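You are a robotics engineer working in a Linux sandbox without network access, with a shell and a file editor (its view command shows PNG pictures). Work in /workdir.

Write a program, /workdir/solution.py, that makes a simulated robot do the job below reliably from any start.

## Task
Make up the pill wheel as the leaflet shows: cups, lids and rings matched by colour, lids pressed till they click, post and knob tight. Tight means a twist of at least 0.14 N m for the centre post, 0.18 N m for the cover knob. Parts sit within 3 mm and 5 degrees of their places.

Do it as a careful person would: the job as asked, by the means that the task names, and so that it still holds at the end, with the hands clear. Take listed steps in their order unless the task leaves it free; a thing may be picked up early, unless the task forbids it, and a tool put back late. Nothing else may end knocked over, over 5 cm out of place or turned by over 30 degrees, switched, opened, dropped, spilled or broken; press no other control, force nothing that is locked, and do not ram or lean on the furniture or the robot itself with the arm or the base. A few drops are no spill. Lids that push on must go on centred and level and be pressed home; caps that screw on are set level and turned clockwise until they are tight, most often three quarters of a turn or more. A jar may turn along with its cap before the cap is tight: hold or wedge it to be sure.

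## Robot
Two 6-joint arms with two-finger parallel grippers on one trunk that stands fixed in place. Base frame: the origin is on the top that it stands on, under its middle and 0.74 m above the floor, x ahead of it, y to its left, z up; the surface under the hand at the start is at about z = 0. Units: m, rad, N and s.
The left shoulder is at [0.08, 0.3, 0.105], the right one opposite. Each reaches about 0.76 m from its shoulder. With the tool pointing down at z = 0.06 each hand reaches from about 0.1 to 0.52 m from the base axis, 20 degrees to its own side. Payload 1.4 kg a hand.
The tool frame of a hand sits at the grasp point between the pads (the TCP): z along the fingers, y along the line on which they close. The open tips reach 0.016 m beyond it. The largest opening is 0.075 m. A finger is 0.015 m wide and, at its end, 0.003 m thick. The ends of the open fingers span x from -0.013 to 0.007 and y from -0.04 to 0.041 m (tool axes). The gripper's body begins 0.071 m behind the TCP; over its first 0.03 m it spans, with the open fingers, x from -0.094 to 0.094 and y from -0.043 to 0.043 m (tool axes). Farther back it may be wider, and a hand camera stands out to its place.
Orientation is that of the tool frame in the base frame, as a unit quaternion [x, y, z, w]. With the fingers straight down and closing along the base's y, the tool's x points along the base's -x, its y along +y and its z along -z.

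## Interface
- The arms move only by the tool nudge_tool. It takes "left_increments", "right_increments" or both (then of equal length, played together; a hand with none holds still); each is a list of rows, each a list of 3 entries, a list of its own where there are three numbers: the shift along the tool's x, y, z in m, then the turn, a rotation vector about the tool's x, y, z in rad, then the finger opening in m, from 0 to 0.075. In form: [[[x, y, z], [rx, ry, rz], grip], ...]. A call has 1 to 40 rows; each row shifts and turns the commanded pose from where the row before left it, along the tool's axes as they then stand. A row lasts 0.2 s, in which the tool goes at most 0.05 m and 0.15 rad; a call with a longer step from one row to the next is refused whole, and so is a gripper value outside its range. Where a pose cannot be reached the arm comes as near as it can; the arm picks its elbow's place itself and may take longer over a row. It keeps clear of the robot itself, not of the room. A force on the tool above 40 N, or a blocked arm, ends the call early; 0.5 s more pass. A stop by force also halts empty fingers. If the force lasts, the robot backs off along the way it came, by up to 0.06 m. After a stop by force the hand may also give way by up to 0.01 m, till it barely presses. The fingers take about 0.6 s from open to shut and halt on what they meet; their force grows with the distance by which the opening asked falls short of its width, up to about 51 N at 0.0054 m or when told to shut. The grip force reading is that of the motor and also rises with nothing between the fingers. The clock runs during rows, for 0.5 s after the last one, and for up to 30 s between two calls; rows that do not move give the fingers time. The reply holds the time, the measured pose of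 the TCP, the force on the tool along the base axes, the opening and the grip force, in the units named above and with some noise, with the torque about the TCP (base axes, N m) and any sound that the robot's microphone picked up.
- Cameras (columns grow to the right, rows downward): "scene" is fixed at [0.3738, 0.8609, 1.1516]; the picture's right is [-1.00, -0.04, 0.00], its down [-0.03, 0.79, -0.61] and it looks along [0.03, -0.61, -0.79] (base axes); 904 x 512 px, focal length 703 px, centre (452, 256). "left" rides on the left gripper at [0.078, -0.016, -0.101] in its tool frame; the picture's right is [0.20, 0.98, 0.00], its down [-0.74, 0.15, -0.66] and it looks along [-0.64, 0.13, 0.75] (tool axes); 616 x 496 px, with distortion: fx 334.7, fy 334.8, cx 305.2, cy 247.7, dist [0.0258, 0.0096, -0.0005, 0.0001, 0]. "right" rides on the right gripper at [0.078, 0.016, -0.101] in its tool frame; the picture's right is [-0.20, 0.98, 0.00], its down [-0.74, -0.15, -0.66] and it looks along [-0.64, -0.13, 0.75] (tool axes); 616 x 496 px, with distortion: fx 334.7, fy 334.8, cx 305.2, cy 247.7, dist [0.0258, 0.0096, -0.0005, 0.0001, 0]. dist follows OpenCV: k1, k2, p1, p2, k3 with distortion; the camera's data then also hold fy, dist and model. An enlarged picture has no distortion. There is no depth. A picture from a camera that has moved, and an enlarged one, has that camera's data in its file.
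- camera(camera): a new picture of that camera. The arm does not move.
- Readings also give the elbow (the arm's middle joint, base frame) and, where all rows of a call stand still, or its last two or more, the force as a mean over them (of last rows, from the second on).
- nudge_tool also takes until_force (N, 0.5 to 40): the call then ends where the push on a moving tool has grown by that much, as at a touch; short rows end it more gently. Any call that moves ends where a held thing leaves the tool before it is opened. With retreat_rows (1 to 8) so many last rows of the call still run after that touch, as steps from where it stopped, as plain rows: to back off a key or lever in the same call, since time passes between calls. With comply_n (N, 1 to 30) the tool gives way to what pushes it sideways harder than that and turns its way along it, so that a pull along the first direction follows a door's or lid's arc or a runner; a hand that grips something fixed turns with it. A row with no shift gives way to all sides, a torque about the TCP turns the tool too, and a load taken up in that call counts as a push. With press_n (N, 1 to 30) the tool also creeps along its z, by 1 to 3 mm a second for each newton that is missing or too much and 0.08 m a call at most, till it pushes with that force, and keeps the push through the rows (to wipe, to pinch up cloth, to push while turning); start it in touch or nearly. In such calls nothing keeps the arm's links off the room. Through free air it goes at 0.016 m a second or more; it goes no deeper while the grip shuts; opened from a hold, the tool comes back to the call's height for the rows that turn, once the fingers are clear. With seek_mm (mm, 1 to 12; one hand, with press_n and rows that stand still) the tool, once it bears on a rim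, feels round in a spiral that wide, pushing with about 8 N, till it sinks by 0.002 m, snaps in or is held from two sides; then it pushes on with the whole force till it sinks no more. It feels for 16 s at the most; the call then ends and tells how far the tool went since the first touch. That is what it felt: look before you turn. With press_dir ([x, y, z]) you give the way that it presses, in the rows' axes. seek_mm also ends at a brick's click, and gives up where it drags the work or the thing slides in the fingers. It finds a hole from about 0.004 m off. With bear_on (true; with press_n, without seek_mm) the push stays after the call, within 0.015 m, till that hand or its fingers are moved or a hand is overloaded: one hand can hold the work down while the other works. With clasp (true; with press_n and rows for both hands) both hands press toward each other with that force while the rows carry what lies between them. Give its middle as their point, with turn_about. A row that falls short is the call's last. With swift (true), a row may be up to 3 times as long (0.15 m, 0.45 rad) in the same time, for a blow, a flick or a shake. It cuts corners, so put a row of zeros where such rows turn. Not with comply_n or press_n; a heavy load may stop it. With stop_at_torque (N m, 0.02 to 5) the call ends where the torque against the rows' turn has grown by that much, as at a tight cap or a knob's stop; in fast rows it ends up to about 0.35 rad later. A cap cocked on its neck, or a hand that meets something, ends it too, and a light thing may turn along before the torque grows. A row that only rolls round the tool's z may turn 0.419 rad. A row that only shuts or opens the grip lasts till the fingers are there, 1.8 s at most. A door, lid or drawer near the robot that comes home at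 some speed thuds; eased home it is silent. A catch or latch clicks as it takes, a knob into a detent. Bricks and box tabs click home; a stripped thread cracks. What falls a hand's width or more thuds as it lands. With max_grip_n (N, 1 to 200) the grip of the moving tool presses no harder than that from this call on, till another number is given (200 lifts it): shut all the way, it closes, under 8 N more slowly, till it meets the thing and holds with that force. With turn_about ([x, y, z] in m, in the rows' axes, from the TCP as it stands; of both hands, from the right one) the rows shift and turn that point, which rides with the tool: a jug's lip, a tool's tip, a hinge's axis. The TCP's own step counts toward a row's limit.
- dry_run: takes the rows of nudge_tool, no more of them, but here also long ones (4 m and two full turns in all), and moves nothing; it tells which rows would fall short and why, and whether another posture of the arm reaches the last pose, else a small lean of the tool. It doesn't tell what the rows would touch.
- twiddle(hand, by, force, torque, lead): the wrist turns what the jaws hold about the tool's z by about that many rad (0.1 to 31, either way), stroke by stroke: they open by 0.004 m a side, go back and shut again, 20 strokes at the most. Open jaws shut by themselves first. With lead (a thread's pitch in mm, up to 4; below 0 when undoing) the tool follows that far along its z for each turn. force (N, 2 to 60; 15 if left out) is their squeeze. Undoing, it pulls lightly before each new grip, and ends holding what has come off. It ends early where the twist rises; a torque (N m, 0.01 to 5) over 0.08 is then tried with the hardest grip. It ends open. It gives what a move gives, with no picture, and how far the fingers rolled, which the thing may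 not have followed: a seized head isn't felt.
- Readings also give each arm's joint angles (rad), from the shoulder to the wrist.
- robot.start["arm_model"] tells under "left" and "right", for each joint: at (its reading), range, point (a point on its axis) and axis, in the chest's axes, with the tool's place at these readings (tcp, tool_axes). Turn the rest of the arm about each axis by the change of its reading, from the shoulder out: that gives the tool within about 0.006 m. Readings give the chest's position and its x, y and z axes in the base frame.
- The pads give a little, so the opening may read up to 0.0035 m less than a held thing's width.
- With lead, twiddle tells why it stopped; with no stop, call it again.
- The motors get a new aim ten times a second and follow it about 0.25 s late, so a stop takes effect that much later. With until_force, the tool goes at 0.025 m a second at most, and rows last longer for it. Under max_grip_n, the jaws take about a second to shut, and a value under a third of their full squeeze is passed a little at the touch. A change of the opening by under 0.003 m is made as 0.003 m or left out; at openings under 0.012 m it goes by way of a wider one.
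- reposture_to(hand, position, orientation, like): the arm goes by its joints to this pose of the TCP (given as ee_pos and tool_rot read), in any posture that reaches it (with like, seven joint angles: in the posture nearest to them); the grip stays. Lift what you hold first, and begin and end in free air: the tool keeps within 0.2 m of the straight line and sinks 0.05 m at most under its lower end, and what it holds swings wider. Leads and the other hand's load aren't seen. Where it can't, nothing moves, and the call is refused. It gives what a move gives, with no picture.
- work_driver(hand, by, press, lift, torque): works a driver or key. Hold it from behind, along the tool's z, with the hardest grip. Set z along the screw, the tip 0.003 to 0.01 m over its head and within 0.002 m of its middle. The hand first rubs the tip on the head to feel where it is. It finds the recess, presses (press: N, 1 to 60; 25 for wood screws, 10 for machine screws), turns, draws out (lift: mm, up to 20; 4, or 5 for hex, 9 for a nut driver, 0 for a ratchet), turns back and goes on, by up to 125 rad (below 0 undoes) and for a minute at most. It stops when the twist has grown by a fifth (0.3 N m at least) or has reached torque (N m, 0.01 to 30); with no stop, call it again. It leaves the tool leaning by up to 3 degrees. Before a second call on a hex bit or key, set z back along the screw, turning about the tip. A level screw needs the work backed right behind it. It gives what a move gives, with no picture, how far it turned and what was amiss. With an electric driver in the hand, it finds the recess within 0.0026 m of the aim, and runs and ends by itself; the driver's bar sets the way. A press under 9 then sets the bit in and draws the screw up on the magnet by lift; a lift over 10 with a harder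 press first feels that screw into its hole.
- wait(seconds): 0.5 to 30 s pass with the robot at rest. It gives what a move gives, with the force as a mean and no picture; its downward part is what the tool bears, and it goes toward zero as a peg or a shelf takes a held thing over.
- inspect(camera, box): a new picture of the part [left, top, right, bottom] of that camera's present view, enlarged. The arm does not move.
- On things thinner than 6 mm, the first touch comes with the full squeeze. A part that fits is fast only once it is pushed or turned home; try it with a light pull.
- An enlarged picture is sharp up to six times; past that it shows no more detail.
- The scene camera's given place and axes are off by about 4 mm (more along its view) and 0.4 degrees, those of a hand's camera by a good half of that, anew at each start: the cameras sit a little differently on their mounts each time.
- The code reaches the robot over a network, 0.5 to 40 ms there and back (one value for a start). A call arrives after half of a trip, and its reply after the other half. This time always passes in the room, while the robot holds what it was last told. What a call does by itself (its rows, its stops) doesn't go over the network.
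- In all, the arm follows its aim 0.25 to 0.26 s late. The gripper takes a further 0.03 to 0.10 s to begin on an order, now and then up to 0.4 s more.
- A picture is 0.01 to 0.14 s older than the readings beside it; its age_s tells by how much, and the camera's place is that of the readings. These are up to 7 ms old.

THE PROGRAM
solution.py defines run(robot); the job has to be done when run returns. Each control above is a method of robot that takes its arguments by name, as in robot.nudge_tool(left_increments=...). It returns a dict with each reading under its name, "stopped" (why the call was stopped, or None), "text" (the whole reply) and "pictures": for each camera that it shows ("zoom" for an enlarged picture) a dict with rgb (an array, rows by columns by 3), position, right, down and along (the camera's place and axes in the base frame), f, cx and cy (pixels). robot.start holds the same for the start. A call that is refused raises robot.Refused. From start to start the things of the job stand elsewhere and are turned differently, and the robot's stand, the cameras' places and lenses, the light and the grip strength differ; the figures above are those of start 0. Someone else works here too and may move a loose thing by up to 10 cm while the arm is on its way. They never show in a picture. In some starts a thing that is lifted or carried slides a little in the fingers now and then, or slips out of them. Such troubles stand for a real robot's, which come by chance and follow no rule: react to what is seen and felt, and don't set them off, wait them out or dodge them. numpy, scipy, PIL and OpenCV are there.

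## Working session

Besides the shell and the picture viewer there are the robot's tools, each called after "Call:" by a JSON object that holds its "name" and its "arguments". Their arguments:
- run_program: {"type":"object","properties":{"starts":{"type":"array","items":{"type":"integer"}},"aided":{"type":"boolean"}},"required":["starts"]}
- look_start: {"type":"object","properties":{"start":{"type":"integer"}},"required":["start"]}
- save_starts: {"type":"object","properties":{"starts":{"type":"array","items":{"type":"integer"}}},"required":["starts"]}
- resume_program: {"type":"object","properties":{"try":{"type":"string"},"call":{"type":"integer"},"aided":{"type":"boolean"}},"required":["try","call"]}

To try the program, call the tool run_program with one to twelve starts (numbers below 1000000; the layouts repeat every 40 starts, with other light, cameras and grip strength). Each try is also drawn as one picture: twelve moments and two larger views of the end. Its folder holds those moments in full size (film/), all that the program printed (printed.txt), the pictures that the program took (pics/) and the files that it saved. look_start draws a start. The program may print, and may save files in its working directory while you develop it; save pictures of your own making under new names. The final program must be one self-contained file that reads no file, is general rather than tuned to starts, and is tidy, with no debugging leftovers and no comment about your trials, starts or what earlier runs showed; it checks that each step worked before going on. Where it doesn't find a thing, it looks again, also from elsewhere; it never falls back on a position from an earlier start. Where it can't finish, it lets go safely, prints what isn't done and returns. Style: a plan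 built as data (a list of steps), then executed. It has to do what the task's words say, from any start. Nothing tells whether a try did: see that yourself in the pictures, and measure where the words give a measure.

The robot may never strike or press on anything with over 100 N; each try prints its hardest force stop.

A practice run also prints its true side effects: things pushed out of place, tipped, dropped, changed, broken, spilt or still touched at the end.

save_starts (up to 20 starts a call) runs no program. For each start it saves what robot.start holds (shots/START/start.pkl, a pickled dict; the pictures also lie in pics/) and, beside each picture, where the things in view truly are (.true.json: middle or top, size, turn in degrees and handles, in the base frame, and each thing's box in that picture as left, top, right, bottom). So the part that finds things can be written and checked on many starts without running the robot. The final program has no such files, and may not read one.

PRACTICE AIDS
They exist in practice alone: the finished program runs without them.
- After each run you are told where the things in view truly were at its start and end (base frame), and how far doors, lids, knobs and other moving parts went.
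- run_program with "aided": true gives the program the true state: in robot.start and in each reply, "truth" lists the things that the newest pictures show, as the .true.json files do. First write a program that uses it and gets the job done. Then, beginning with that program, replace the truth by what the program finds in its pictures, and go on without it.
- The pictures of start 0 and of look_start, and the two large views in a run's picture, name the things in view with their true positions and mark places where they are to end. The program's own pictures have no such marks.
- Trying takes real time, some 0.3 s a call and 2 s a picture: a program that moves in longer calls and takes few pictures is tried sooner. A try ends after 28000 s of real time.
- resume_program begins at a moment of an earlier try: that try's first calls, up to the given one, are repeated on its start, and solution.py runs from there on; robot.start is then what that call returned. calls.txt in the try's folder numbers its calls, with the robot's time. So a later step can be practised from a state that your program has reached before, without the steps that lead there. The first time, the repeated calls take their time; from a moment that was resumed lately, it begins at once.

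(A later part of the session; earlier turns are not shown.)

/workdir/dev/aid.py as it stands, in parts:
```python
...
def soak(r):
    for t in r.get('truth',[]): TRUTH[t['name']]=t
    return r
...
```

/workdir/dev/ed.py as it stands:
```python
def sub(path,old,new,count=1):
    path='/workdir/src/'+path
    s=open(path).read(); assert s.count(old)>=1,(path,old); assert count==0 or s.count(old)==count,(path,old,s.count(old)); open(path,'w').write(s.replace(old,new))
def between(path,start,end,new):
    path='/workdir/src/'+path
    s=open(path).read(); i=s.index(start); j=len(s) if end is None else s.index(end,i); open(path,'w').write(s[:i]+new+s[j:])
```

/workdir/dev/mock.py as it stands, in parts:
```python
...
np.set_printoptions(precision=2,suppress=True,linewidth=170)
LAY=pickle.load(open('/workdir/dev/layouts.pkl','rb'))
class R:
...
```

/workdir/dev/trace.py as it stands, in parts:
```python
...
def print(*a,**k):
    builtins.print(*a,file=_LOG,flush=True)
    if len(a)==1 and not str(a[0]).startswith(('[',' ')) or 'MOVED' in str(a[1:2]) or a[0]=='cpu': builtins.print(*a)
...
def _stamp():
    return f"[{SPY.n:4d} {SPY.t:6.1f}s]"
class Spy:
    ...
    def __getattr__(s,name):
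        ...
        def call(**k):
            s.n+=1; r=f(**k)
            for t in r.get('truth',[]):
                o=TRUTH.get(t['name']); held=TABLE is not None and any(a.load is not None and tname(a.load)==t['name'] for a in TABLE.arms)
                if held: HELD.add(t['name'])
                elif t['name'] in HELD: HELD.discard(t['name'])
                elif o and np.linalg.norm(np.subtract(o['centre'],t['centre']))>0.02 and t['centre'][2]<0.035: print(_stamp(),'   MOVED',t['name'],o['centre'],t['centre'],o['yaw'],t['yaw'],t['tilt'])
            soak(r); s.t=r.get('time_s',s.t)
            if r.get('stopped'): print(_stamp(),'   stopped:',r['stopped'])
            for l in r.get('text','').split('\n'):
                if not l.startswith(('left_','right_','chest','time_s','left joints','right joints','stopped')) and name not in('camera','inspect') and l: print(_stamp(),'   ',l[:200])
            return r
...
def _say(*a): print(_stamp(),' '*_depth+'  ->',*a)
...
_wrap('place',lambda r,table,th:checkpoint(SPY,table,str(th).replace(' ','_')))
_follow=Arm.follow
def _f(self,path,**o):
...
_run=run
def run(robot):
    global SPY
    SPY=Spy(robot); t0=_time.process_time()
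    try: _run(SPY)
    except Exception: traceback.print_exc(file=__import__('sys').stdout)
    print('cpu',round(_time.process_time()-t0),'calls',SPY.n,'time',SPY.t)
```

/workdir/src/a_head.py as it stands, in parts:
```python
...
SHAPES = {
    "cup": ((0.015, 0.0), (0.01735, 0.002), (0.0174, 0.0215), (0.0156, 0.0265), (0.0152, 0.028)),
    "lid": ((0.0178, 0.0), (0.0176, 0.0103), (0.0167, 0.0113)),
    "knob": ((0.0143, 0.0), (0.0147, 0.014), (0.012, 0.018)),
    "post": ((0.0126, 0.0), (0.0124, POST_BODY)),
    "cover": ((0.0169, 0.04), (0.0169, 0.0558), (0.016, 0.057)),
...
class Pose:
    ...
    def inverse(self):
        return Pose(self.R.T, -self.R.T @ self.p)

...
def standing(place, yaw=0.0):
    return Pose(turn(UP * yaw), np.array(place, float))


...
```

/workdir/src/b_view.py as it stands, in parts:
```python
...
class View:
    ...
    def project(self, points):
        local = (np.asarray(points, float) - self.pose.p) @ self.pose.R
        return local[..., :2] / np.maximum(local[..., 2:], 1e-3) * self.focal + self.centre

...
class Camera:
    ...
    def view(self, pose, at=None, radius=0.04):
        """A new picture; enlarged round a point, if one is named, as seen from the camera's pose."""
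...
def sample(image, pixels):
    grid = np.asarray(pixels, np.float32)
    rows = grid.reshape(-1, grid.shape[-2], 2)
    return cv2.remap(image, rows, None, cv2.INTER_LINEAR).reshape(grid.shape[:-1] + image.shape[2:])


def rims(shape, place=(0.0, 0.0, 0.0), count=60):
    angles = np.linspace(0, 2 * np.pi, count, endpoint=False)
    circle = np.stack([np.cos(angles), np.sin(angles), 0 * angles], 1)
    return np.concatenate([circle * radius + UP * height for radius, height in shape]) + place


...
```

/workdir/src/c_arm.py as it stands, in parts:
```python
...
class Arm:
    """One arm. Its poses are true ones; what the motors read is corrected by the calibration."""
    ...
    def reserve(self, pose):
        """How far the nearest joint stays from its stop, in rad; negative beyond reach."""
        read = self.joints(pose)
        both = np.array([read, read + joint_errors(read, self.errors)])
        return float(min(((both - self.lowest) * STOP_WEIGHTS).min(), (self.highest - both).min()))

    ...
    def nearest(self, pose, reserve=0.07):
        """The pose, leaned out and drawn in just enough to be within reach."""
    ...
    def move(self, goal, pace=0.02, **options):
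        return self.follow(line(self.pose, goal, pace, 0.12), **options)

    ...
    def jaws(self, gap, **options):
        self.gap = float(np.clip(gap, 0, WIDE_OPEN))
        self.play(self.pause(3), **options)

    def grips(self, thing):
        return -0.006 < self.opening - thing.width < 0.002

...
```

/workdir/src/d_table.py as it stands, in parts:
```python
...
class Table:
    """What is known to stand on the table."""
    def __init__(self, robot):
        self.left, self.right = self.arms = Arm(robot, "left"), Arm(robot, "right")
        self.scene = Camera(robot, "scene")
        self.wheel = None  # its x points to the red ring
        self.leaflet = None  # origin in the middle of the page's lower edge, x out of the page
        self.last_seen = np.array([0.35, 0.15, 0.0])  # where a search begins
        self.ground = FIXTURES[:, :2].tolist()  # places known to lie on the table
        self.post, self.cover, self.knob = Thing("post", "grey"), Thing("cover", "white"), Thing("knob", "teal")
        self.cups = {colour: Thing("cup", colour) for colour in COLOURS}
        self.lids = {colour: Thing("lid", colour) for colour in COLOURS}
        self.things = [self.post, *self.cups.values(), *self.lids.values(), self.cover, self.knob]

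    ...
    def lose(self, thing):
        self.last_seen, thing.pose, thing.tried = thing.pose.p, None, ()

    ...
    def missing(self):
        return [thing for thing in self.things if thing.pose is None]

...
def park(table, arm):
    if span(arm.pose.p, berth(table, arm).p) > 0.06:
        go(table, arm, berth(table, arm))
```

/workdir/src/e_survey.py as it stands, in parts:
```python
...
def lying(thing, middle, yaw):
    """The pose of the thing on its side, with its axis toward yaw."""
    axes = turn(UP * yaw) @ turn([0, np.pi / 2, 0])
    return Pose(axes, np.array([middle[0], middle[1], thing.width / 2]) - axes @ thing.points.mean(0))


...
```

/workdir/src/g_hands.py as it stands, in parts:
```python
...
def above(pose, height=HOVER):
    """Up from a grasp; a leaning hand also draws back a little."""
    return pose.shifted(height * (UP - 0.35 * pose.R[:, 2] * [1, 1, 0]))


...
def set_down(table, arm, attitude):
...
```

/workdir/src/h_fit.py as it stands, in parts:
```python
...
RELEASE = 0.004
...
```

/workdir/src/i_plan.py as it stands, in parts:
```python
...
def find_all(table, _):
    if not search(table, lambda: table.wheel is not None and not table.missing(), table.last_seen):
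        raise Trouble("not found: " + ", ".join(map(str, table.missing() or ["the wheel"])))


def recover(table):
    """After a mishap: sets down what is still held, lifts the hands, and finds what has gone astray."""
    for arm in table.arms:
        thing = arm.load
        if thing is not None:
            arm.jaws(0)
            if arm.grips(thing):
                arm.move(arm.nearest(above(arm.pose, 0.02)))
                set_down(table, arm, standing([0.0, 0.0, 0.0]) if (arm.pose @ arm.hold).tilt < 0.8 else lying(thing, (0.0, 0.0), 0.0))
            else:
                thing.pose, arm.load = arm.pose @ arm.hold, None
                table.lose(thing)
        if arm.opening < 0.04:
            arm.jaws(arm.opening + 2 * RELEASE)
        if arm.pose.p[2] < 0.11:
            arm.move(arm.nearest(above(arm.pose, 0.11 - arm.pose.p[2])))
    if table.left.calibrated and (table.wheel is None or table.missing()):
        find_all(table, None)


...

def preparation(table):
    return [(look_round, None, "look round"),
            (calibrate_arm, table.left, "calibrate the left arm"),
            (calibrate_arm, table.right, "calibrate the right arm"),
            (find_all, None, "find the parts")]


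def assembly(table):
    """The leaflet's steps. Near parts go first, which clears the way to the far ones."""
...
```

```bash
cd /workdir; cat > /tmp/e2.py <<'EOF'
import sys; sys.path.insert(0,'/workdir/dev')
from ed import *
between('i_plan.py','def recover(','def preparation','''def free_hand(table, arm):
    """Sets down what the hand still holds, opens it and lifts it."""
    thing = arm.load
    if thing is not None:
        arm.jaws(0)
        if arm.grips(thing):
            arm.move(arm.nearest(above(arm.pose, 0.02)))
            set_down(table, arm, standing([0.0, 0.0, 0.0]) if (arm.pose @ arm.hold).tilt < 0.8 else lying(thing, (0.0, 0.0), 0.0))
        else:
            thing.pose, arm.load = arm.pose @ arm.hold, None
            table.lose(thing)
    if arm.opening < 0.04:
        arm.jaws(arm.opening + 2 * RELEASE)
    if arm.pose.p[2] < 0.11:
        arm.move(arm.nearest(above(arm.pose, 0.11 - arm.pose.p[2])))


def withdraw(table, arm):
    free_hand(table, arm)
    park(table, arm)


def recover(table):
    """After a mishap: frees the hands, and finds what has gone astray."""
    for arm in table.arms:
        free_hand(table, arm)
    if table.left.calibrated and (table.wheel is None or table.missing()):
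        find_all(table, None)


def carry_out(table, plan):
    """Runs the steps in order, each up to five times; returns those that are not done."""
    for index, (action, subject, aim) in enumerate(plan):
        for attempt in range(5):
            try:
                if attempt and action is not withdraw:
                    recover(table)
                action(table, subject)
                break
            except (Trouble, table.robot.Refused) as trouble:
                print(f"{aim}: {trouble}")
        else:
            return plan[index:]
    return []


''')
between('i_plan.py','def run(',None,'''def run(robot):
    table = Table(robot)
    undone = carry_out(table, preparation(table)) or carry_out(table, assembly(table))
    for arm in table.arms:
        undone += carry_out(table, [(withdraw, arm, f"take the {arm.side} hand away")])
    print("Not done: " + ", ".join(aim for _, _, aim in undone) if undone else "The pill wheel is made up.")
''')
sub('d_table.py','''        self.left, self.right = self.arms''','''        self.robot = robot
        self.left, self.right = self.arms''')
EOF
python /tmp/e2.py; python - <<'EOF'
s=open('/workdir/dev/trace.py').read()
s=s.replace("_follow=Arm.follow",'''_pin=pinpoint
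def pinpoint(view,thing,guess,slack):
    pose,share=_pin(view,thing,guess,slack)
    if __import__('sys')._getframe(1).f_code.co_name=='take':
        top=SHAPES[thing.kind][-1][1]
        inner=view.project(pose@rims(((0.004,top),(0.007,top),(0.01,top)))); rim=view.project(pose@rims(((0.0142,top),)))
        _say('pin',thing,'shift',(pose.p-guess.p)*1000,'share %.2f'%share,'hollow %.2f'%(np.median(sample(view.val,inner))/np.median(sample(view.val,rim))))
    return pose,share
_move=Arm.move; ERR=[]
def _m(self,goal,*a,**o):
    r=_move(self,goal,*a,**o); ERR.append(np.round((self.pose.inverse()@goal).p*1000).astype(int).tolist()); return r
Arm.move=_m
_lower=lower_onto
def lower_onto(arm,thing,goal):
    ERR.clear()
    try: _lower(arm,thing,goal)
    finally: _say('lower gap %.0f res %.2f'%((arm.gap-thing.width)*500,arm.reserve(goal)),str(ERR).replace(' ',''))
_follow=Arm.follow''',1)
s=s.replace("elif o and np","elif o and t['name']!='pill wheel base' and np").replace("            soak(r); s.t","                elif o and t['name']=='pill wheel base' and np.linalg.norm(np.subtract(o['centre'],t['centre']))>0.02: print(_stamp(),'   MOVED',t['name'],o['centre'],t['centre'])\n            soak(r); s.t")
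open('/workdir/dev/trace.py','w').write(s)
EOF
dev/build.sh dev/aid.py dev/trace.py; OMP_NUM_THREADS=1 python dev/mock.py plain 10 30
```

```text
10 ok   r=0.20 takes=20 rows=1534 clear=16 tilt=10 lim=0 6s  
30 ok   r=0.24 takes=20 rows=1603 clear=17 tilt=7 lim=0 6s  
```

Call:
{"name": "run_program", "arguments": {"starts": [31,3,16,25,0,5,11,22], "aided": true}}

```text
start 31: the program ran to its end; ended at 1024 s after 750 calls; force stops 0; side effects: none; picture: runs/022_start31/film.png
truly, at the start (base frame, m): pill wheel base middle [0.43, 0.146, 0.013], turned -141.0 degrees; red pill cup middle [0.603, 0.189, 0.014], turned 111.0 degrees; orange pill cup middle [0.354, 0.306, 0.014], turned 128.0 degrees; yellow pill cup middle [0.674, 0.366, 0.014], turned -71.0 degrees; green pill cup middle [0.488, 0.464, 0.014], turned 114.0 degrees; blue pill cup middle [0.474, 0.324, 0.014], turned -142.0 degrees; purple pill cup middle [0.573, 0.247, 0.014], turned 29.0 degrees; pink pill cup middle [0.564, 0.347, 0.014], turned 90.0 degrees; clear cover middle [0.786, 0.137, 0.029], turned -47.0 degrees; red cup lid middle [0.098, 0.05, 0.006], turned 128.0 degrees; orange cup lid middle [0.274, -0.099, 0.006], turned 54.0 degrees; yellow cup lid middle [0.258, 0.193, 0.006], turned 148.0 degrees; green cup lid middle [0.218, -0.171, 0.006], turned -156.0 degrees; blue cup lid middle [0.157, -0.2, 0.006], turned 79.0 degrees; purple cup lid middle [0.214, 0.078, 0.006], turned -78.0 degrees; pink cup lid middle [0.371, -0.121, 0.006], turned 153.0 degrees
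truly, at the end (base frame, m): pill wheel base middle [0.427, 0.141, 0.013], turned -142.0 degrees; red pill cup middle [0.392, 0.187, 0.028], turned 142.0 degrees; orange pill cup middle [0.441, 0.197, 0.028], turned 98.0 degrees; yellow pill cup middle [0.48, 0.165, 0.028], turned -79.0 degrees; green pill cup middle [0.479, 0.115, 0.028], turned 93.0 degrees; blue pill cup middle [0.439, 0.085, 0.028], turned 169.0 degrees; purple pill cup middle [0.391, 0.096, 0.028], turned -1.0 degrees; pink pill cup middle [0.369, 0.141, 0.028], turned -40.0 degrees; clear cover middle [0.786, 0.137, 0.029], turned -47.0 degrees; red cup lid middle [0.392, 0.187, 0.042], turned 138.0 degrees; orange cup lid middle [0.441, 0.197, 0.043], turned 87.0 degrees; yellow cup lid middle [0.48, 0.165, 0.042], turned -164.0 degrees; green cup lid middle [0.218, -0.171, 0.006], turned -156.0 degrees; blue cup lid middle [0.157, -0.2, 0.006], turned 79.0 degrees; purple cup lid middle [0.391, 0.096, 0.042], turned -58.0 degrees; pink cup lid middle [0.371, -0.121, 0.006], turned 153.0 degrees
[ 463  642.4s]    MOVED yellow cup lid [0.258, 0.193, 0.006] [0.197, 0.201, 0.006] 148.0 145.0 0
set the yellow lid on: the yellow lid is not where it was
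set the orange lid on: the orange lid does not sit in its place
set the orange lid on: the fingers missed the orange lid
set the orange lid on: the fingers missed the orange lid
set the orange lid on: the orange lid is not where it was
set the orange lid on: not found: orange lid
Not done: set the orange lid on, press the orange lid home, set the green lid on, press the green lid home, set the blue lid on, press the blue lid home, set the pink lid on, press the pink lid home, put the cover on, set the knob on, screw the knob tight
cpu 62 calls 750 time 1024.5

start 3: the program ran to its end; ended at 749 s after 530 calls; force stops 0; side effects: none; picture: runs/022_start3/film.png
truly, at the start (base frame, m): pill wheel base middle [0.292, 0.056, 0.013], turned -139.0 degrees; red pill cup middle [0.436, 0.129, 0.014], turned -83.0 degrees; yellow pill cup middle [0.57, 0.329, 0.014], turned -124.0 degrees; green pill cup middle [0.408, 0.303, 0.014], turned 63.0 degrees; blue pill cup middle [0.367, 0.2, 0.014], turned -16.0 degrees; purple pill cup middle [0.491, 0.232, 0.014], turned -29.0 degrees; pink pill cup middle [0.499, 0.305, 0.014], turned 51.0 degrees; clear cover middle [0.64, 0.148, 0.029], turned -161.0 degrees; red cup lid middle [-0.042, -0.098, 0.006], turned 83.0 degrees; orange cup lid middle [0.192, -0.171, 0.006], turned -180.0 degrees; yellow cup lid middle [0.064, -0.086, 0.006], turned 157.0 degrees; green cup lid middle [0.0, -0.178, 0.006], turned -153.0 degrees; blue cup lid middle [-0.036, -0.266, 0.006], turned 112.0 degrees; purple cup lid middle [0.139, -0.202, 0.006], turned 136.0 degrees; pink cup lid middle [0.119, -0.034, 0.006], turned 143.0 degrees; centre post middle [0.248, -0.121, 0.013], turned -48.0 degrees
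truly, at the end (base frame, m): pill wheel base middle [0.288, 0.051, 0.013], turned -147.0 degrees; red pill cup middle [0.257, 0.099, 0.028], turned -53.0 degrees; orange pill cup middle [0.306, 0.107, 0.028], turned 34.0 degrees; yellow pill cup middle [0.343, 0.071, 0.028], turned 97.0 degrees; green pill cup middle [0.338, 0.021, 0.028], turned 23.0 degrees; blue pill cup middle [0.296, -0.007, 0.028], turned -46.0 degrees; purple pill cup middle [0.248, 0.009, 0.028], turned -68.0 degrees; pink pill cup middle [0.229, 0.056, 0.032], turned -66.0 degrees; clear cover middle [0.64, 0.148, 0.029], turned -161.0 degrees; red cup lid middle [-0.042, -0.098, 0.006], turned 83.0 degrees; orange cup lid middle [0.192, -0.171, 0.006], turned -180.0 degrees; yellow cup lid middle [0.087, -0.085, 0.006], turned 158.0 degrees; green cup lid middle [0.0, -0.178, 0.006], turned -153.0 degrees; blue cup lid middle [-0.036, -0.266, 0.006], turned 112.0 degrees; purple cup lid middle [0.139, -0.202, 0.006], turned 136.0 degrees; pink cup lid middle [0.226, 0.056, 0.045], turned 118.0 degrees
set the yellow lid on: the left arm falls short
set the yellow lid on: the left arm falls short
set the yellow lid on: the left arm falls short
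set the yellow lid on: the left arm falls short
set the yellow lid on: the left arm falls short
Not done: set the yellow lid on, press the yellow lid home, set the red lid on, press the red lid home, set the green lid on, press the green lid home, set the orange lid on, press the orange lid home, set the purple lid on, press the purple lid home, set the blue lid on, press the blue lid home, put the cover on, set the knob on, screw the knob tight
cpu 49 calls 530 time 748.8

start 16: the program ran to its end; ended at 1299 s after 831 calls; force stops 0; side effects: none; picture: runs/022_start16/film.png
truly, at the start (base frame, m): pill wheel base middle [0.302, 0.26, 0.013], turned -89.0 degrees; red pill cup middle [0.223, 0.398, 0.014], turned -94.0 degrees; orange pill cup middle [0.163, 0.493, 0.014], turned -148.0 degrees; yellow pill cup middle [0.377, 0.57, 0.014], turned 132.0 degrees; green pill cup middle [0.208, 0.666, 0.014], turned -156.0 degrees; blue pill cup middle [0.366, 0.42, 0.014], turned 4.0 degrees; purple pill cup middle [0.307, 0.416, 0.014], turned 26.0 degrees; pink pill cup middle [0.309, 0.481, 0.014], turned -123.0 degrees; clear cover middle [0.542, 0.507, 0.029], turned -173.0 degrees; red cup lid middle [0.199, 0.07, 0.006], turned 100.0 degrees; orange cup lid middle [0.472, -0.048, 0.006], turned -32.0 degrees; yellow cup lid middle [0.254, 0.115, 0.006], turned 1.0 degrees; green cup lid middle [0.386, -0.007, 0.006], turned 14.0 degrees; blue cup lid middle [0.302, -0.188, 0.006], turned 177.0 degrees; purple cup lid middle [0.266, 0.005, 0.006], turned 113.0 degrees; pink cup lid middle [0.391, 0.08, 0.006], turned 53.0 degrees
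truly, at the end (base frame, m): pill wheel base middle [0.301, 0.259, 0.013], turned -86.0 degrees; red pill cup middle [0.244, 0.254, 0.028], turned -144.0 degrees; orange pill cup middle [0.262, 0.301, 0.028], turned 162.0 degrees; yellow pill cup middle [0.31, 0.316, 0.028], turned 82.0 degrees; green pill cup middle [0.352, 0.288, 0.028], turned 134.0 degrees; blue pill cup middle [0.356, 0.237, 0.028], turned -25.0 degrees; purple pill cup middle [0.318, 0.204, 0.028], turned -14.0 degrees; pink pill cup middle [0.269, 0.212, 0.028], turned 176.0 degrees; clear cover middle [0.542, 0.507, 0.029], turned -173.0 degrees; red cup lid middle [0.244, 0.254, 0.042], turned 150.0 degrees; orange cup lid middle [0.472, -0.048, 0.006], turned -32.0 degrees; yellow cup lid middle [0.31, 0.316, 0.042], turned 52.0 degrees; green cup lid middle [0.386, -0.007, 0.006], turned 14.0 degrees; blue cup lid middle [0.302, -0.188, 0.006], turned 177.0 degrees; purple cup lid middle [0.323, 0.207, 0.044], turned 151.0 degrees; pink cup lid middle [0.391, 0.08, 0.006], turned 53.0 degrees
[ 405  547.4s]    MOVED yellow cup lid [0.254, 0.115, 0.006] [0.201, 0.141, 0.006] 1.0 1.0 0
set the yellow lid on: the yellow lid is not where it was
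set the purple lid on: the purple lid does not sit in its place
set the purple lid on: the purple lid is not where it was
set the purple lid on: not found: purple lid
set the purple lid on: not found: purple lid
set the purple lid on: not found: purple lid
Not done: set the purple lid on, press the purple lid home, set the pink lid on, press the pink lid home, set the green lid on, press the green lid home, set the orange lid on, press the orange lid home, set the blue lid on, press the blue lid home, put the cover on, set the knob on, screw the knob tight
cpu 104 calls 831 time 1298.6

start 25: the program ran to its end; ended at 1223 s after 886 calls; force stops 0; side effects: none; picture: runs/022_start25/film.png
truly, at the start (base frame, m): pill wheel base middle [0.418, 0.124, 0.013], turned -138.0 degrees; red pill cup middle [0.599, 0.182, 0.014], turned -160.0 degrees; orange pill cup middle [0.454, 0.402, 0.014], turned 137.0 degrees; yellow pill cup middle [0.769, 0.323, 0.014], turned 30.0 degrees; green pill cup middle [0.762, 0.445, 0.014], turned -127.0 degrees; blue pill cup middle [0.524, 0.272, 0.014], turned -55.0 degrees; purple pill cup middle [0.65, 0.297, 0.014], turned -71.0 degrees; pink pill cup middle [0.52, 0.471, 0.014], turned -135.0 degrees; clear cover middle [0.75, 0.02, 0.029], turned -40.0 degrees; red cup lid middle [0.213, 0.15, 0.006], turned -152.0 degrees; orange cup lid middle [0.153, -0.034, 0.006], turned -40.0 degrees; yellow cup lid middle [0.281, -0.042, 0.006], turned 152.0 degrees; green cup lid middle [0.192, -0.115, 0.006], turned 135.0 degrees; blue cup lid middle [0.102, -0.143, 0.006], turned 130.0 degrees; purple cup lid middle [0.254, 0.047, 0.006], turned 121.0 degrees; pink cup lid middle [0.316, 0.028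, 0.006], turned -144.0 degrees
truly, at the end (base frame, m): pill wheel base middle [0.412, 0.115, 0.013], turned -145.0 degrees; red pill cup middle [0.379, 0.162, 0.028], turned -154.0 degrees; orange pill cup middle [0.429, 0.17, 0.028], turned 108.0 degrees; yellow pill cup middle [0.466, 0.137, 0.028], turned 8.0 degrees; green pill cup middle [0.463, 0.086, 0.028], turned 144.0 degrees; blue pill cup middle [0.422, 0.057, 0.028], turned -36.0 degrees; purple pill cup middle [0.374, 0.071, 0.028], turned -113.0 degrees; pink pill cup middle [0.355, 0.118, 0.028], turned -86.0 degrees; clear cover middle [0.412, 0.115, 0.045], turned -49.0 degrees; red cup lid middle [0.379, 0.162, 0.042], turned -142.0 degrees; orange cup lid middle [0.429, 0.17, 0.042], turned 21.0 degrees; yellow cup lid middle [0.466, 0.137, 0.042], turned 164.0 degrees; green cup lid middle [0.463, 0.086, 0.042], turned 104.0 degrees; blue cup lid middle [0.422, 0.057, 0.042], turned 101.0 degrees; purple cup lid middle [0.374, 0.071, 0.042], turned 128.0 degrees; pink cup lid middle [0.355, 0.118, 0.042], turned -95.0 degrees
set the post on: the post is not where it was
press the yellow lid home: the wheel is not where it was
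press the yellow lid home: the wheel is not where it was
press the yellow lid home: the wheel is not where it was
press the yellow lid home: the wheel is not where it was
set the blue lid on: the hand does not get down to the blue lid
set the blue lid on: the hand does not get down to the blue lid
Traceback (most recent call last):
  File "solution.py", line 1736, in run
    try: _run(SPY)
         ~~~~^^^^^
  File "solution.py", line 1582, in run
    undone = carry_out(table, preparation(table)) or carry_out(table, assembly(table))
                                                     ~~~~~~~~~^^^^^^^^^^^^^^^^^^^^^^^^
  File "solution.py", line 1551, in carry_out
    action(table, subject)
    ~~~~~~^^^^^^^^^^^^^^^^
  File "solution.py", line 1681, in g
    try: r=f(*a,**k)
           ~^^^^^^^^
  File "solution.py", line 1425, in place
    height = height_on_axis(table, thing)
  File "solution.py", line 1683, in g
    if after: after(r,*a)
              ~~~~~^^^^^^
  File "solution.py", line 1706, in <lambda>
    _wrap('height_on_axis',lambda r,table,th:_say('height',r and round(r*1000,1),'truth',TRUTH[tname(th)]['foot_top_z'],TRUTH[tname(th)]['tilt']),True)
                                                                                         ~~~~~^^^^^^^^^^^
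KeyError: 'cover knob'
cpu 63 calls 886 time 1223.0

start 0: the program ran to its end; ended at 1258 s after 1080 calls; force stops 0; side effects: none; picture: runs/022_start0/film.png
truly, at the start (base frame, m): pill wheel base middle [0.361, 0.046, 0.013], turned -134.0 degrees; red pill cup middle [0.532, 0.105, 0.014], turned -10.0 degrees; orange pill cup middle [0.333, 0.292, 0.014], turned -5.0 degrees; yellow pill cup middle [0.605, 0.163, 0.014], turned 164.0 degrees; green pill cup middle [0.633, 0.308, 0.014], turned 148.0 degrees; blue pill cup middle [0.474, 0.235, 0.014], turned -65.0 degrees; purple pill cup middle [0.585, 0.255, 0.014], turned 137.0 degrees; pink pill cup middle [0.457, 0.307, 0.014], turned -65.0 degrees; clear cover middle [0.72, 0.077, 0.029], turned -127.0 degrees; red cup lid middle [0.125, -0.125, 0.006], turned 78.0 degrees; orange cup lid middle [0.232, -0.157, 0.006], turned -112.0 degrees; yellow cup lid middle [0.215, -0.062, 0.006], turned -154.0 degrees; green cup lid middle [0.179, -0.199, 0.006], turned 177.0 degrees; blue cup lid middle [0.001, -0.113, 0.006], turned -1.0 degrees; pink cup lid middle [0.27, -0.096, 0.006], turned -39.0 degrees; centre post middle [0.436, -0.104, 0.013], turned 63.0 degrees
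truly, at the end (base frame, m): pill wheel base middle [0.341, 0.029, 0.013], turned -151.0 degrees; red pill cup middle [0.313, 0.079, 0.028], turned 12.0 degrees; orange pill cup middle [0.364, 0.082, 0.028], turned -35.0 degrees; yellow pill cup middle [0.397, 0.045, 0.028], turned 140.0 degrees; green pill cup middle [0.388, -0.004, 0.028], turned 157.0 degrees; blue pill cup middle [0.345, -0.029, 0.028], turned -94.0 degrees; purple pill cup middle [0.298, -0.01, 0.028], turned 85.0 degrees; pink pill cup middle [0.284, 0.039, 0.028], turned -94.0 degrees; clear cover middle [0.72, 0.077, 0.029], turned -127.0 degrees; red cup lid middle [0.125, -0.125, 0.006], turned 78.0 degrees; orange cup lid middle [0.232, -0.157, 0.006], turned -112.0 degrees; yellow cup lid middle [0.397, 0.044, 0.043], turned -124.0 degrees; green cup lid middle [0.179, -0.199, 0.006], turned 177.0 degrees; blue cup lid middle [0.001, -0.113, 0.006], turned -1.0 degrees; purple cup lid middle [0.298, -0.01, 0.042], turned -23.0 degrees; pink cup lid middle [0.27, -0.096, 0.006], turned -39.0 degrees
set the yellow lid on: the yellow lid does not sit in its place
set the yellow lid on: the yellow lid is not where it was
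set the yellow lid on: not found: yellow lid
set the yellow lid on: not found: yellow lid
set the yellow lid on: not found: yellow lid
Not done: set the yellow lid on, press the yellow lid home, set the blue lid on, press the blue lid home, set the red lid on, press the red lid home, set the pink lid on, press the pink lid home, set the orange lid on, press the orange lid home, set the green lid on, press the green lid home, put the cover on, set the knob on, screw the knob tight
cpu 119 calls 1080 time 1258.0

start 5: the program ran to its end; ended at 113 s after 88 calls; force stops 0; side effects: none; picture: runs/022_start5/film.png
truly, at the start (base frame, m): pill wheel base middle [0.398, 0.157, 0.013], turned -129.0 degrees; red pill cup middle [0.568, 0.22, 0.014], turned 27.0 degrees; orange pill cup middle [0.551, 0.323, 0.014], turned 124.0 degrees; yellow pill cup middle [0.738, 0.309, 0.014], turned 126.0 degrees; green pill cup middle [0.695, 0.433, 0.014], turned 67.0 degrees; blue pill cup middle [0.329, 0.309, 0.014], turned -168.0 degrees; purple pill cup middle [0.642, 0.313, 0.014], turned 37.0 degrees; pink pill cup middle [0.455, 0.417, 0.014], turned -166.0 degrees; clear cover middle [0.777, 0.13, 0.029], turned 10.0 degrees; red cup lid middle [0.239, -0.095, 0.006], turned -5.0 degrees; orange cup lid middle [0.326, -0.103, 0.006], turned -126.0 degrees; yellow cup lid middle [0.323, 0.026, 0.006], turned -143.0 degrees; green cup lid middle [0.127, -0.179, 0.006], turned 7.0 degrees; blue cup lid middle [0.102, -0.02, 0.006], turned -154.0 degrees; purple cup lid middle [0.198, 0.01, 0.006], turned 88.0 degrees; pink cup lid middle [0.297, -0.03, 0.006], turned -39.0 degrees
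truly, at the end (base frame, m): pill wheel base middle [0.398, 0.157, 0.013], turned -129.0 degrees; red pill cup middle [0.568, 0.22, 0.014], turned 27.0 degrees; orange pill cup middle [0.551, 0.323, 0.014], turned 124.0 degrees; yellow pill cup middle [0.738, 0.309, 0.014], turned 126.0 degrees; green pill cup middle [0.695, 0.433, 0.014], turned 67.0 degrees; blue pill cup middle [0.329, 0.309, 0.014], turned -168.0 degrees; purple pill cup middle [0.642, 0.313, 0.014], turned 37.0 degrees; pink pill cup middle [0.455, 0.417, 0.014], turned -166.0 degrees; clear cover middle [0.777, 0.13, 0.029], turned 10.0 degrees; red cup lid middle [0.239, -0.095, 0.006], turned -5.0 degrees; orange cup lid middle [0.326, -0.103, 0.006], turned -126.0 degrees; yellow cup lid middle [0.323, 0.026, 0.006], turned -143.0 degrees; green cup lid middle [0.127, -0.179, 0.006], turned 7.0 degrees; blue cup lid middle [0.102, -0.02, 0.006], turned -154.0 degrees; purple cup lid middle [0.198, 0.01, 0.006], turned 88.0 degrees; pink cup lid middle [0.297, -0.03, 0.006], turned -39.0 degrees
Traceback (most recent call last):
  File "solution.py", line 1736, in run
    try: _run(SPY)
         ~~~~^^^^^
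  File "solution.py", line 1582, in run
    undone = carry_out(table, preparation(table)) or carry_out(table, assembly(table))
                                                     ~~~~~~~~~^^^^^^^^^^^^^^^^^^^^^^^^
  File "solution.py", line 1551, in carry_out
    action(table, subject)
    ~~~~~~^^^^^^^^^^^^^^^^
  File "solution.py", line 1681, in g
    try: r=f(*a,**k)
           ~^^^^^^^^
  File "solution.py", line 1421, in place
    bring(table, thing)
    ~~~~~^^^^^^^^^^^^^^
  File "solution.py", line 1326, in bring
    examine_post(table)
    ~~~~~~~~~~~~^^^^^^^
  File "solution.py", line 1683, in g
    if after: after(r,*a)
              ~~~~~^^^^^^
  File "solution.py", line 1699, in <lambda>
    _wrap('examine_post',lambda r,table:_say(_off(table.post),np.degrees(bearing(table.post.pose.R[:,2])),TRUTH['centre post']['yaw']))
                                                                                                          ~~~~~^^^^^^^^^^^^^^^
KeyError: 'centre post'
cpu 17 calls 88 time 113.2

start 11: the program ran to its end; ended at 1743 s after 1076 calls; force stops 0; side effects: none; picture: runs/022_start11/film.png
truly, at the start (base frame, m): pill wheel base middle [0.292, 0.151, 0.013], turned 43.0 degrees; red pill cup middle [0.535, 0.094, 0.014], turned -97.0 degrees; orange pill cup middle [0.385, 0.266, 0.014], turned -79.0 degrees; yellow pill cup middle [0.642, 0.335, 0.014], turned -94.0 degrees; green pill cup middle [0.562, 0.401, 0.014], turned -44.0 degrees; purple pill cup middle [0.599, 0.229, 0.014], turned -8.0 degrees; pink pill cup middle [0.517, 0.291, 0.014], turned -37.0 degrees; clear cover middle [0.728, 0.076, 0.029], turned -124.0 degrees; orange cup lid middle [0.183, -0.145, 0.006], turned -110.0 degrees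; green cup lid middle [0.171, -0.23, 0.006], turned 140.0 degrees; blue cup lid middle [-0.004, -0.156, 0.006], turned -38.0 degrees; purple cup lid middle [0.091, 0.047, 0.006], turned 93.0 degrees; pink cup lid middle [0.242, -0.097, 0.006], turned 95.0 degrees; centre post middle [0.375, -0.123, 0.013], turned 179.0 degrees; cover knob middle [0.258, -0.163, 0.009], turned 43.0 degrees; leaflet middle [0.465, -0.262, 0.133], turned -134.0 degrees
truly, at the end (base frame, m): pill wheel base middle [0.284, 0.141, 0.013], turned 34.0 degrees; red pill cup middle [0.316, 0.093, 0.028], turned -114.0 degrees; green pill cup middle [0.233, 0.171, 0.028], turned -145.0 degrees; blue pill cup middle [0.275, 0.199, 0.028], turned 62.0 degrees; purple pill cup middle [0.323, 0.184, 0.028], turned -49.0 degrees; pink pill cup middle [0.341, 0.137, 0.028], turned -16.0 degrees; clear cover middle [0.284, 0.142, 0.045], turned -104.0 degrees; red cup lid middle [0.316, 0.093, 0.042], turned 61.0 degrees; orange cup lid middle [0.265, 0.086, 0.042], turned -120.0 degrees; yellow cup lid middle [0.229, 0.121, 0.042], turned 45.0 degrees; green cup lid middle [0.233, 0.171, 0.042], turned -112.0 degrees; blue cup lid middle [0.275, 0.199, 0.042], turned -137.0 degrees; purple cup lid middle [0.323, 0.184, 0.042], turned 113.0 degrees; pink cup lid middle [0.341, 0.137, 0.042], turned 129.0 degrees; centre post middle [0.284, 0.141, 0.048], turned -46.0 degrees; cover knob middle [0.264, 0.167, 0.075], turned 132.0 degrees
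set the knob on: the knob does not sit in its place
set the knob on: the knob is not where it was
set the knob on: not found: knob
set the knob on: not found: knob
set the knob on: not found: knob
Not done: set the knob on, screw the knob tight
cpu 75 calls 1076 time 1743.3

start 22: the program ran to its end; ended at 105 s after 77 calls; force stops 0; side effects: none; picture: runs/022_start22/film.png
truly, at the start (base frame, m): pill wheel base middle [0.448, 0.19, 0.013], turned -134.0 degrees; red pill cup middle [0.566, 0.308, 0.014], turned -31.0 degrees; orange pill cup middle [0.565, 0.398, 0.014], turned -65.0 degrees; yellow pill cup middle [0.698, 0.412, 0.014], turned -44.0 degrees; green pill cup middle [0.605, 0.537, 0.014], turned -81.0 degrees; blue pill cup middle [0.352, 0.388, 0.014], turned -140.0 degrees; purple pill cup middle [0.623, 0.333, 0.014], turned -35.0 degrees; pink pill cup middle [0.507, 0.489, 0.014], turned -111.0 degrees; clear cover middle [0.751, 0.242, 0.029], turned -66.0 degrees; red cup lid middle [0.312, -0.037, 0.006], turned 149.0 degrees; orange cup lid middle [0.201, 0.009, 0.006], turned -145.0 degrees; yellow cup lid middle [0.28, 0.158, 0.006], turned -13.0 degrees; green cup lid middle [0.247, -0.126, 0.006], turned 141.0 degrees; blue cup lid middle [0.094, -0.121, 0.006], turned -152.0 degrees; purple cup lid middle [0.256, 0.049, 0.006], turned -154.0 degrees; pink cup lid middle [0.317, 0.086, 0.006], turned -146.0 degrees
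truly, at the end (base frame, m): pill wheel base middle [0.448, 0.19, 0.013], turned -134.0 degrees; red pill cup middle [0.566, 0.308, 0.014], turned -31.0 degrees; orange pill cup middle [0.565, 0.398, 0.014], turned -65.0 degrees; yellow pill cup middle [0.698, 0.412, 0.014], turned -44.0 degrees; green pill cup middle [0.605, 0.537, 0.014], turned -81.0 degrees; blue pill cup middle [0.352, 0.388, 0.014], turned -140.0 degrees; purple pill cup middle [0.623, 0.333, 0.014], turned -35.0 degrees; pink pill cup middle [0.507, 0.489, 0.014], turned -111.0 degrees; clear cover middle [0.751, 0.242, 0.029], turned -66.0 degrees; red cup lid middle [0.312, -0.037, 0.006], turned 149.0 degrees; orange cup lid middle [0.201, 0.009, 0.006], turned -145.0 degrees; yellow cup lid middle [0.28, 0.158, 0.006], turned -13.0 degrees; green cup lid middle [0.247, -0.126, 0.006], turned 141.0 degrees; purple cup lid middle [0.256, 0.049, 0.006], turned -154.0 degrees; pink cup lid middle [0.317, 0.086, 0.006], turned -146.0 degrees; centre post middle [0.388, 0.012, 0.013], turned 124.0 degrees
Traceback (most recent call last):
  File "solution.py", line 1736, in run
    try: _run(SPY)
         ~~~~^^^^^
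  File "solution.py", line 1582, in run
    undone = carry_out(table, preparation(table)) or carry_out(table, assembly(table))
                                                     ~~~~~~~~~^^^^^^^^^^^^^^^^^^^^^^^^
  File "solution.py", line 1551, in carry_out
    action(table, subject)
    ~~~~~~^^^^^^^^^^^^^^^^
  File "solution.py", line 1681, in g
    try: r=f(*a,**k)
           ~^^^^^^^^
  File "solution.py", line 1421, in place
    bring(table, thing)
    ~~~~~^^^^^^^^^^^^^^
  File "solution.py", line 1326, in bring
    examine_post(table)
    ~~~~~~~~~~~~^^^^^^^
  File "solution.py", line 1683, in g
    if after: after(r,*a)
              ~~~~~^^^^^^
  File "solution.py", line 1699, in <lambda>
    _wrap('examine_post',lambda r,table:_say(_off(table.post),np.degrees(bearing(table.post.pose.R[:,2])),TRUTH['centre post']['yaw']))
                                                                                                          ~~~~~^^^^^^^^^^^^^^^
KeyError: 'centre post'
cpu 15 calls 77 time 104.7
```

```bash
cd /workdir; for s in 31 16 0; do echo == $s; grep -n -B9 -A12 "does not sit" runs/022_start$s/trace.txt | cut -c1-230; done
```

```text
== 31
188-[ 566  756.4s]  take left orange lid (4.5181 0.0000 0.0000)
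189-[ 568  760.3s]     -> pin orange lid shift [0.89 0.61 2.39] share 1.00 hollow 1.00
190-[ 575  766.9s]     -> lower gap 10 res 0.16 [[0,0,0],[0,1,0],[1,0,0],[-2,1,-3],[2,-1,2],[-2,1,-3],[-1,1,0]]
191-[ 578  770.6s]    -> orange lid: off [  2.87   6.07 -19.82] tilt 0/0 open 0.0352 seen [ 0.67 -0.05 -0.38]
192-[ 578  770.6s]  set_on orange lid
193-[ 591  802.2s]     the left tool went since the first touch: [0.0002, 0.0005, -0.0112]
194-[ 591  802.2s]    -> rest [  0.97   1.53 -10.51]
195-[ 594  804.7s]     -> track failed
196-[ 600  811.3s]    -> height None truth [0.036, 0.054] 9
197:set the orange lid on: the orange lid does not sit in its place
198-[ 600  811.3s] recover
199-[ 601  812.8s] place orange lid
200-[ 603  812.8s]  take left orange lid (-0.2411 0.0000 0.0000)
201-[ 605  814.2s]     -> pin orange lid shift [-10.5   -0.71   7.4 ] share 0.48 hollow 1.00
202-[ 610  819.1s]     -> lower gap 10 res 0.27 [[-2,0,-3],[0,0,1],[1,0,0],[0,0,0],[-1,0,0]]
203-set the orange lid on: the fingers missed the orange lid
204-[ 611  823.7s] recover
205-[ 613  826.3s] place orange lid
206-[ 615  826.3s]  take left orange lid (0.2743 0.0000 0.0000)
207-[ 617  828.4s]     -> pin orange lid shift [-1.33 -4.51  5.78] share 0.50 hollow 1.14
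208-[ 622  833.0s]     -> lower gap 10 res 0.26 [[0,-1,0],[-1,-1,0],[1,0,2],[-2,0,2],[0,1,1]]
209-set the orange lid on: the fingers missed the orange lid
== 16
160-[ 473  620.7s]  take left purple lid (-0.9650 0.0000 0.0000)
161-[ 475  625.6s]     -> pin purple lid shift [-1.27 -0.21  1.86] share 1.00 hollow 1.00
162-[ 482  632.3s]     -> lower gap 10 res 0.47 [[3,0,1],[1,0,-2],[-1,0,0],[-1,0,0],[1,0,2],[-1,1,-2],[0,0,-2]]
163-[ 485  636.2s]    -> purple lid: off [ -3.68   0.86 -12.57] tilt 0/1 open 0.0348 seen [-0.35 -0.31 -0.39]
164-[ 485  636.2s]  set_on purple lid
165-[ 500  667.1s]     the left tool went since the first touch: [0.001, 0.0012, -0.0049]
166-[ 500  667.1s]    -> rest [ 5.08  1.83 -0.17]
167-[ 501  668.4s]     left hand out of reach, approached as far as the arm can: row 1 (row 1: the arm can't take that pose from this posture; short by 0.0 m and 0.052 rad)
168-[ 510  674.3s]    -> height None truth [0.031, 0.057] 19
169:set the purple lid on: the purple lid does not sit in its place
170-[ 510  674.3s] recover
171-[ 511  675.8s] place purple lid
172-[ 512  675.8s]  take left purple lid (-0.0060 0.0000 0.0000)
173-[ 514  677.7s]     -> pin purple lid shift [-8.9  -2.1   3.96] share 0.33 hollow 1.09
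174-set the purple lid on: the purple lid is not where it was
175-[ 514  677.7s] recover
176-[ 515  678.6s]  find_all None
177-[ 515  678.6s]   search [0.32 0.21 0.03]
178-set the purple lid on: not found: purple lid
179-[ 620  882.8s] recover
180-[ 620  882.8s]  find_all None
181-[ 620  882.8s]   search [0.32 0.21 0.03]
== 0
166-[ 517  718.0s]     -> pin yellow lid shift [-2.71 -0.41  0.27] share 1.00 hollow 0.96
167-[ 525  725.5s]     -> lower gap 10 res 0.39 [[-1,-2,-5],[-1,0,0],[2,1,4],[0,0,0],[-1,0,1],[0,1,2],[-1,0,-2],[-1,0,-1]]
168-[ 528  729.2s]    -> yellow lid: off [ -1.38   1.43 -12.97] tilt 0/0 open 0.0353 seen [-0.21  0.19  0.03]
169-[ 528  729.2s]  set_on yellow lid
170-[ 542  743.8s]    -> rest [-0.5  -1.02  3.15]
171-[ 545  746.2s]     -> track failed
172-[ 547  749.1s]     -> track failed
173-[ 549  751.0s]     -> track failed
174-[ 549  751.0s]    -> height None truth [0.037, 0.048] 0
175:set the yellow lid on: the yellow lid does not sit in its place
176-[ 549  751.0s] recover
177-[ 550  752.2s] place yellow lid
178-[ 551  752.2s]  take left yellow lid (5.2895 0.0000 0.0000)
179-[ 553  754.1s]     -> pin yellow lid shift [-6.09  5.86  2.22] share 0.38 hollow 1.05
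180-set the yellow lid on: the yellow lid is not where it was
181-[ 553  754.1s] recover
182-[ 554  755.1s]  find_all None
183-[ 554  755.1s]   search [0.4  0.05 0.03]
184-set the yellow lid on: not found: yellow lid
185-[ 729  925.9s] recover
186-[ 729  925.9s]  find_all None
187-[ 729  925.9s]   search [0.4  0.05 0.03]
```

```bash
cd /workdir; grep -n -B22 -A14 -m1 "falls short" runs/022_start3/trace.txt | cut -c1-260; echo; grep -B12 -A5 -m1 "does not sit" runs/022_start11/trace.txt | cut -c1-230
```

```text
123-[ 365  560.3s]    -> rest [ 0.44 -0.75  1.36]
124-[ 369  562.8s]    -> height 0.3 truth [0.014, 0.042] 0
125-[ 369  562.8s] place pink lid
126-[ 370  562.8s]  take left pink lid (-1.4079 0.0000 0.0000)
127-[ 372  567.9s]     -> pin pink lid shift [-2.89  2.49  0.32] share 1.00 hollow 0.99
128-[ 376  571.9s]     -> lower gap 10 res 0.50 [[0,-1,1],[0,0,0],[-1,0,-1],[1,0,0]]
129-[ 379  575.7s]    -> pink lid: off [ -6.47   4.4  -14.8 ] tilt 0/0 open 0.035 seen [ 0.64 -0.04 -0.08]
130-[ 379  575.7s]  set_on pink lid
131-[ 393  589.0s]    -> rest [-0.27  1.2   3.42]
132-[ 397  591.3s]    -> height 2.6 truth [0.037, 0.048] 0
133-[ 397  591.3s] press_home pink lid
134-[ 404  603.0s]     heard: snap
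135-[ 405  604.1s] place yellow lid
136-[ 406  604.1s]  take left yellow lid (4.3626 0.0000 0.0000)
137-[ 408  608.8s]     -> pin yellow lid shift [-3.94  3.93  1.1 ] share 1.00 hollow 1.00
138-[ 413  613.8s]     -> lower gap 10 res 0.39 [[-2,1,-2],[1,0,-1],[0,0,1],[1,0,3],[1,0,0]]
139-[ 416  617.7s]    -> yellow lid: off [ -7.22   4.68 -12.13] tilt 0/0 open 0.0354 seen [ 0.34 -0.03  0.06]
140-[ 416  617.7s]  set_on yellow lid
141-[ 417  618.8s]     left hand out of reach, approached as far as the arm can: row 2 (row 2: the arm would meet the other arm; short by 0.006 m and 0.0 rad)
142-[ 418  619.6s]     left hand out of reach, approached as far as the arm can: row 1 (row 1: the arm would meet the other arm; short by 0.017 m and 0.0 rad)
143-[ 419  620.4s]     left hand out of reach, approached as far as the arm can: row 1 (row 1: the arm would meet the other arm; short by 0.017 m and 0.0 rad)
144-[ 420  621.2s]     left hand out of reach, approached as far as the arm can: row 1 (row 1: the arm would meet the other arm; short by 0.017 m and 0.0 rad)
145:set the yellow lid on: the left arm falls short
146-[ 420  621.2s] recover
147-[ 422  623.1s]     left hand out of reach, approached as far as the arm can: row 1 (row 1: the arm would meet the other arm; short by 0.01 m and 0.0 rad)
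148-[ 422  623.1s]  set_down left P[0. 0. 0.]t0
149-[ 431  634.6s] place yellow lid
150-[ 433  634.6s]  take left yellow lid (4.5917 0.0000 0.0000)
151-[ 435  636.8s]     -> pin yellow lid shift [-0.22  0.22  1.26] share 1.00 hollow 0.99
152-[ 439  640.8s]     -> lower gap 10 res 0.39 [[1,-1,1],[0,-1,0],[0,0,0],[0,0,0]]
153-[ 442  644.6s]    -> yellow lid: off [ -6.75   5.69 -13.24] tilt 0/0 open 0.0348 seen [ 0.29 -0.05  0.18]
154-[ 442  644.6s]  set_on yellow lid
155-[ 443  645.6s]     left hand out of reach, approached as far as the arm can: row 2 (row 2: the arm would meet the other arm; short by 0.006 m and 0.0 rad)
156-[ 444  646.4s]     left hand out of reach, approached as far as the arm can: row 1 (row 1: the arm would meet the other arm; short by 0.024 m and 0.017 rad)
157-[ 445  647.3s]     left hand out of reach, approached as far as the arm can: row 1 (row 1: the arm would meet the other arm; short by 0.025 m and 0.017 rad)
158-[ 446  648.1s]     left hand out of reach, approached as far as the arm can: row 1 (row 1: the arm would meet the other arm; short by 0.024 m and 0.017 rad)
159-set the yellow lid on: the left arm falls short

[ 744 1096.7s]    -> cover: off [  0.81  -0.26 -17.08] tilt 0/1 open 0.0325 seen [ 0.42 -0.06 -0.87]
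[ 744 1096.7s]  set_on cover
[ 754 1110.5s]    -> rest [ 0.63  0.34 -1.17]
[ 758 1113.4s]    -> height 0.4 truth [0.016, 0.073] 0
[ 758 1113.4s] place knob
[ 759 1113.4s]  take left knob (3.1987 0.0000 0.0000)
[ 761 1119.0s]     -> pin knob shift [-1.91  1.19  0.48] share 0.77 hollow 1.05
[ 765 1123.2s]     -> lower gap 10 res 0.16 [[-1,0,-2],[0,1,-4],[-1,1,0],[-1,0,1]]
[ 768 1126.7s]    -> knob: off [ 2.12 -5.53  0.41] tilt 0/0 open 0.029 seen [ 1.6   0.09 -1.54]
[ 768 1126.7s]  set_on knob
[ 782 1142.1s]    -> rest [-1.49  1.23  5.99]
[ 792 1149.1s]    -> height None truth [0.0, 0.018] 0
set the knob on: the knob does not sit in its place
[ 792 1149.1s] recover
[ 793 1150.7s] place knob
[ 794 1150.7s]  take left knob (-0.6228 0.0000 0.0000)
[ 796 1152.6s]     -> pin knob shift [-10.1   16.17  -0.23] share 0.00 hollow 1.22
set the knob on: the knob is not where it was
```

```bash
cd /workdir; python dev/sh.py 022_start31 3 578-605
```

```text
(no output)
```

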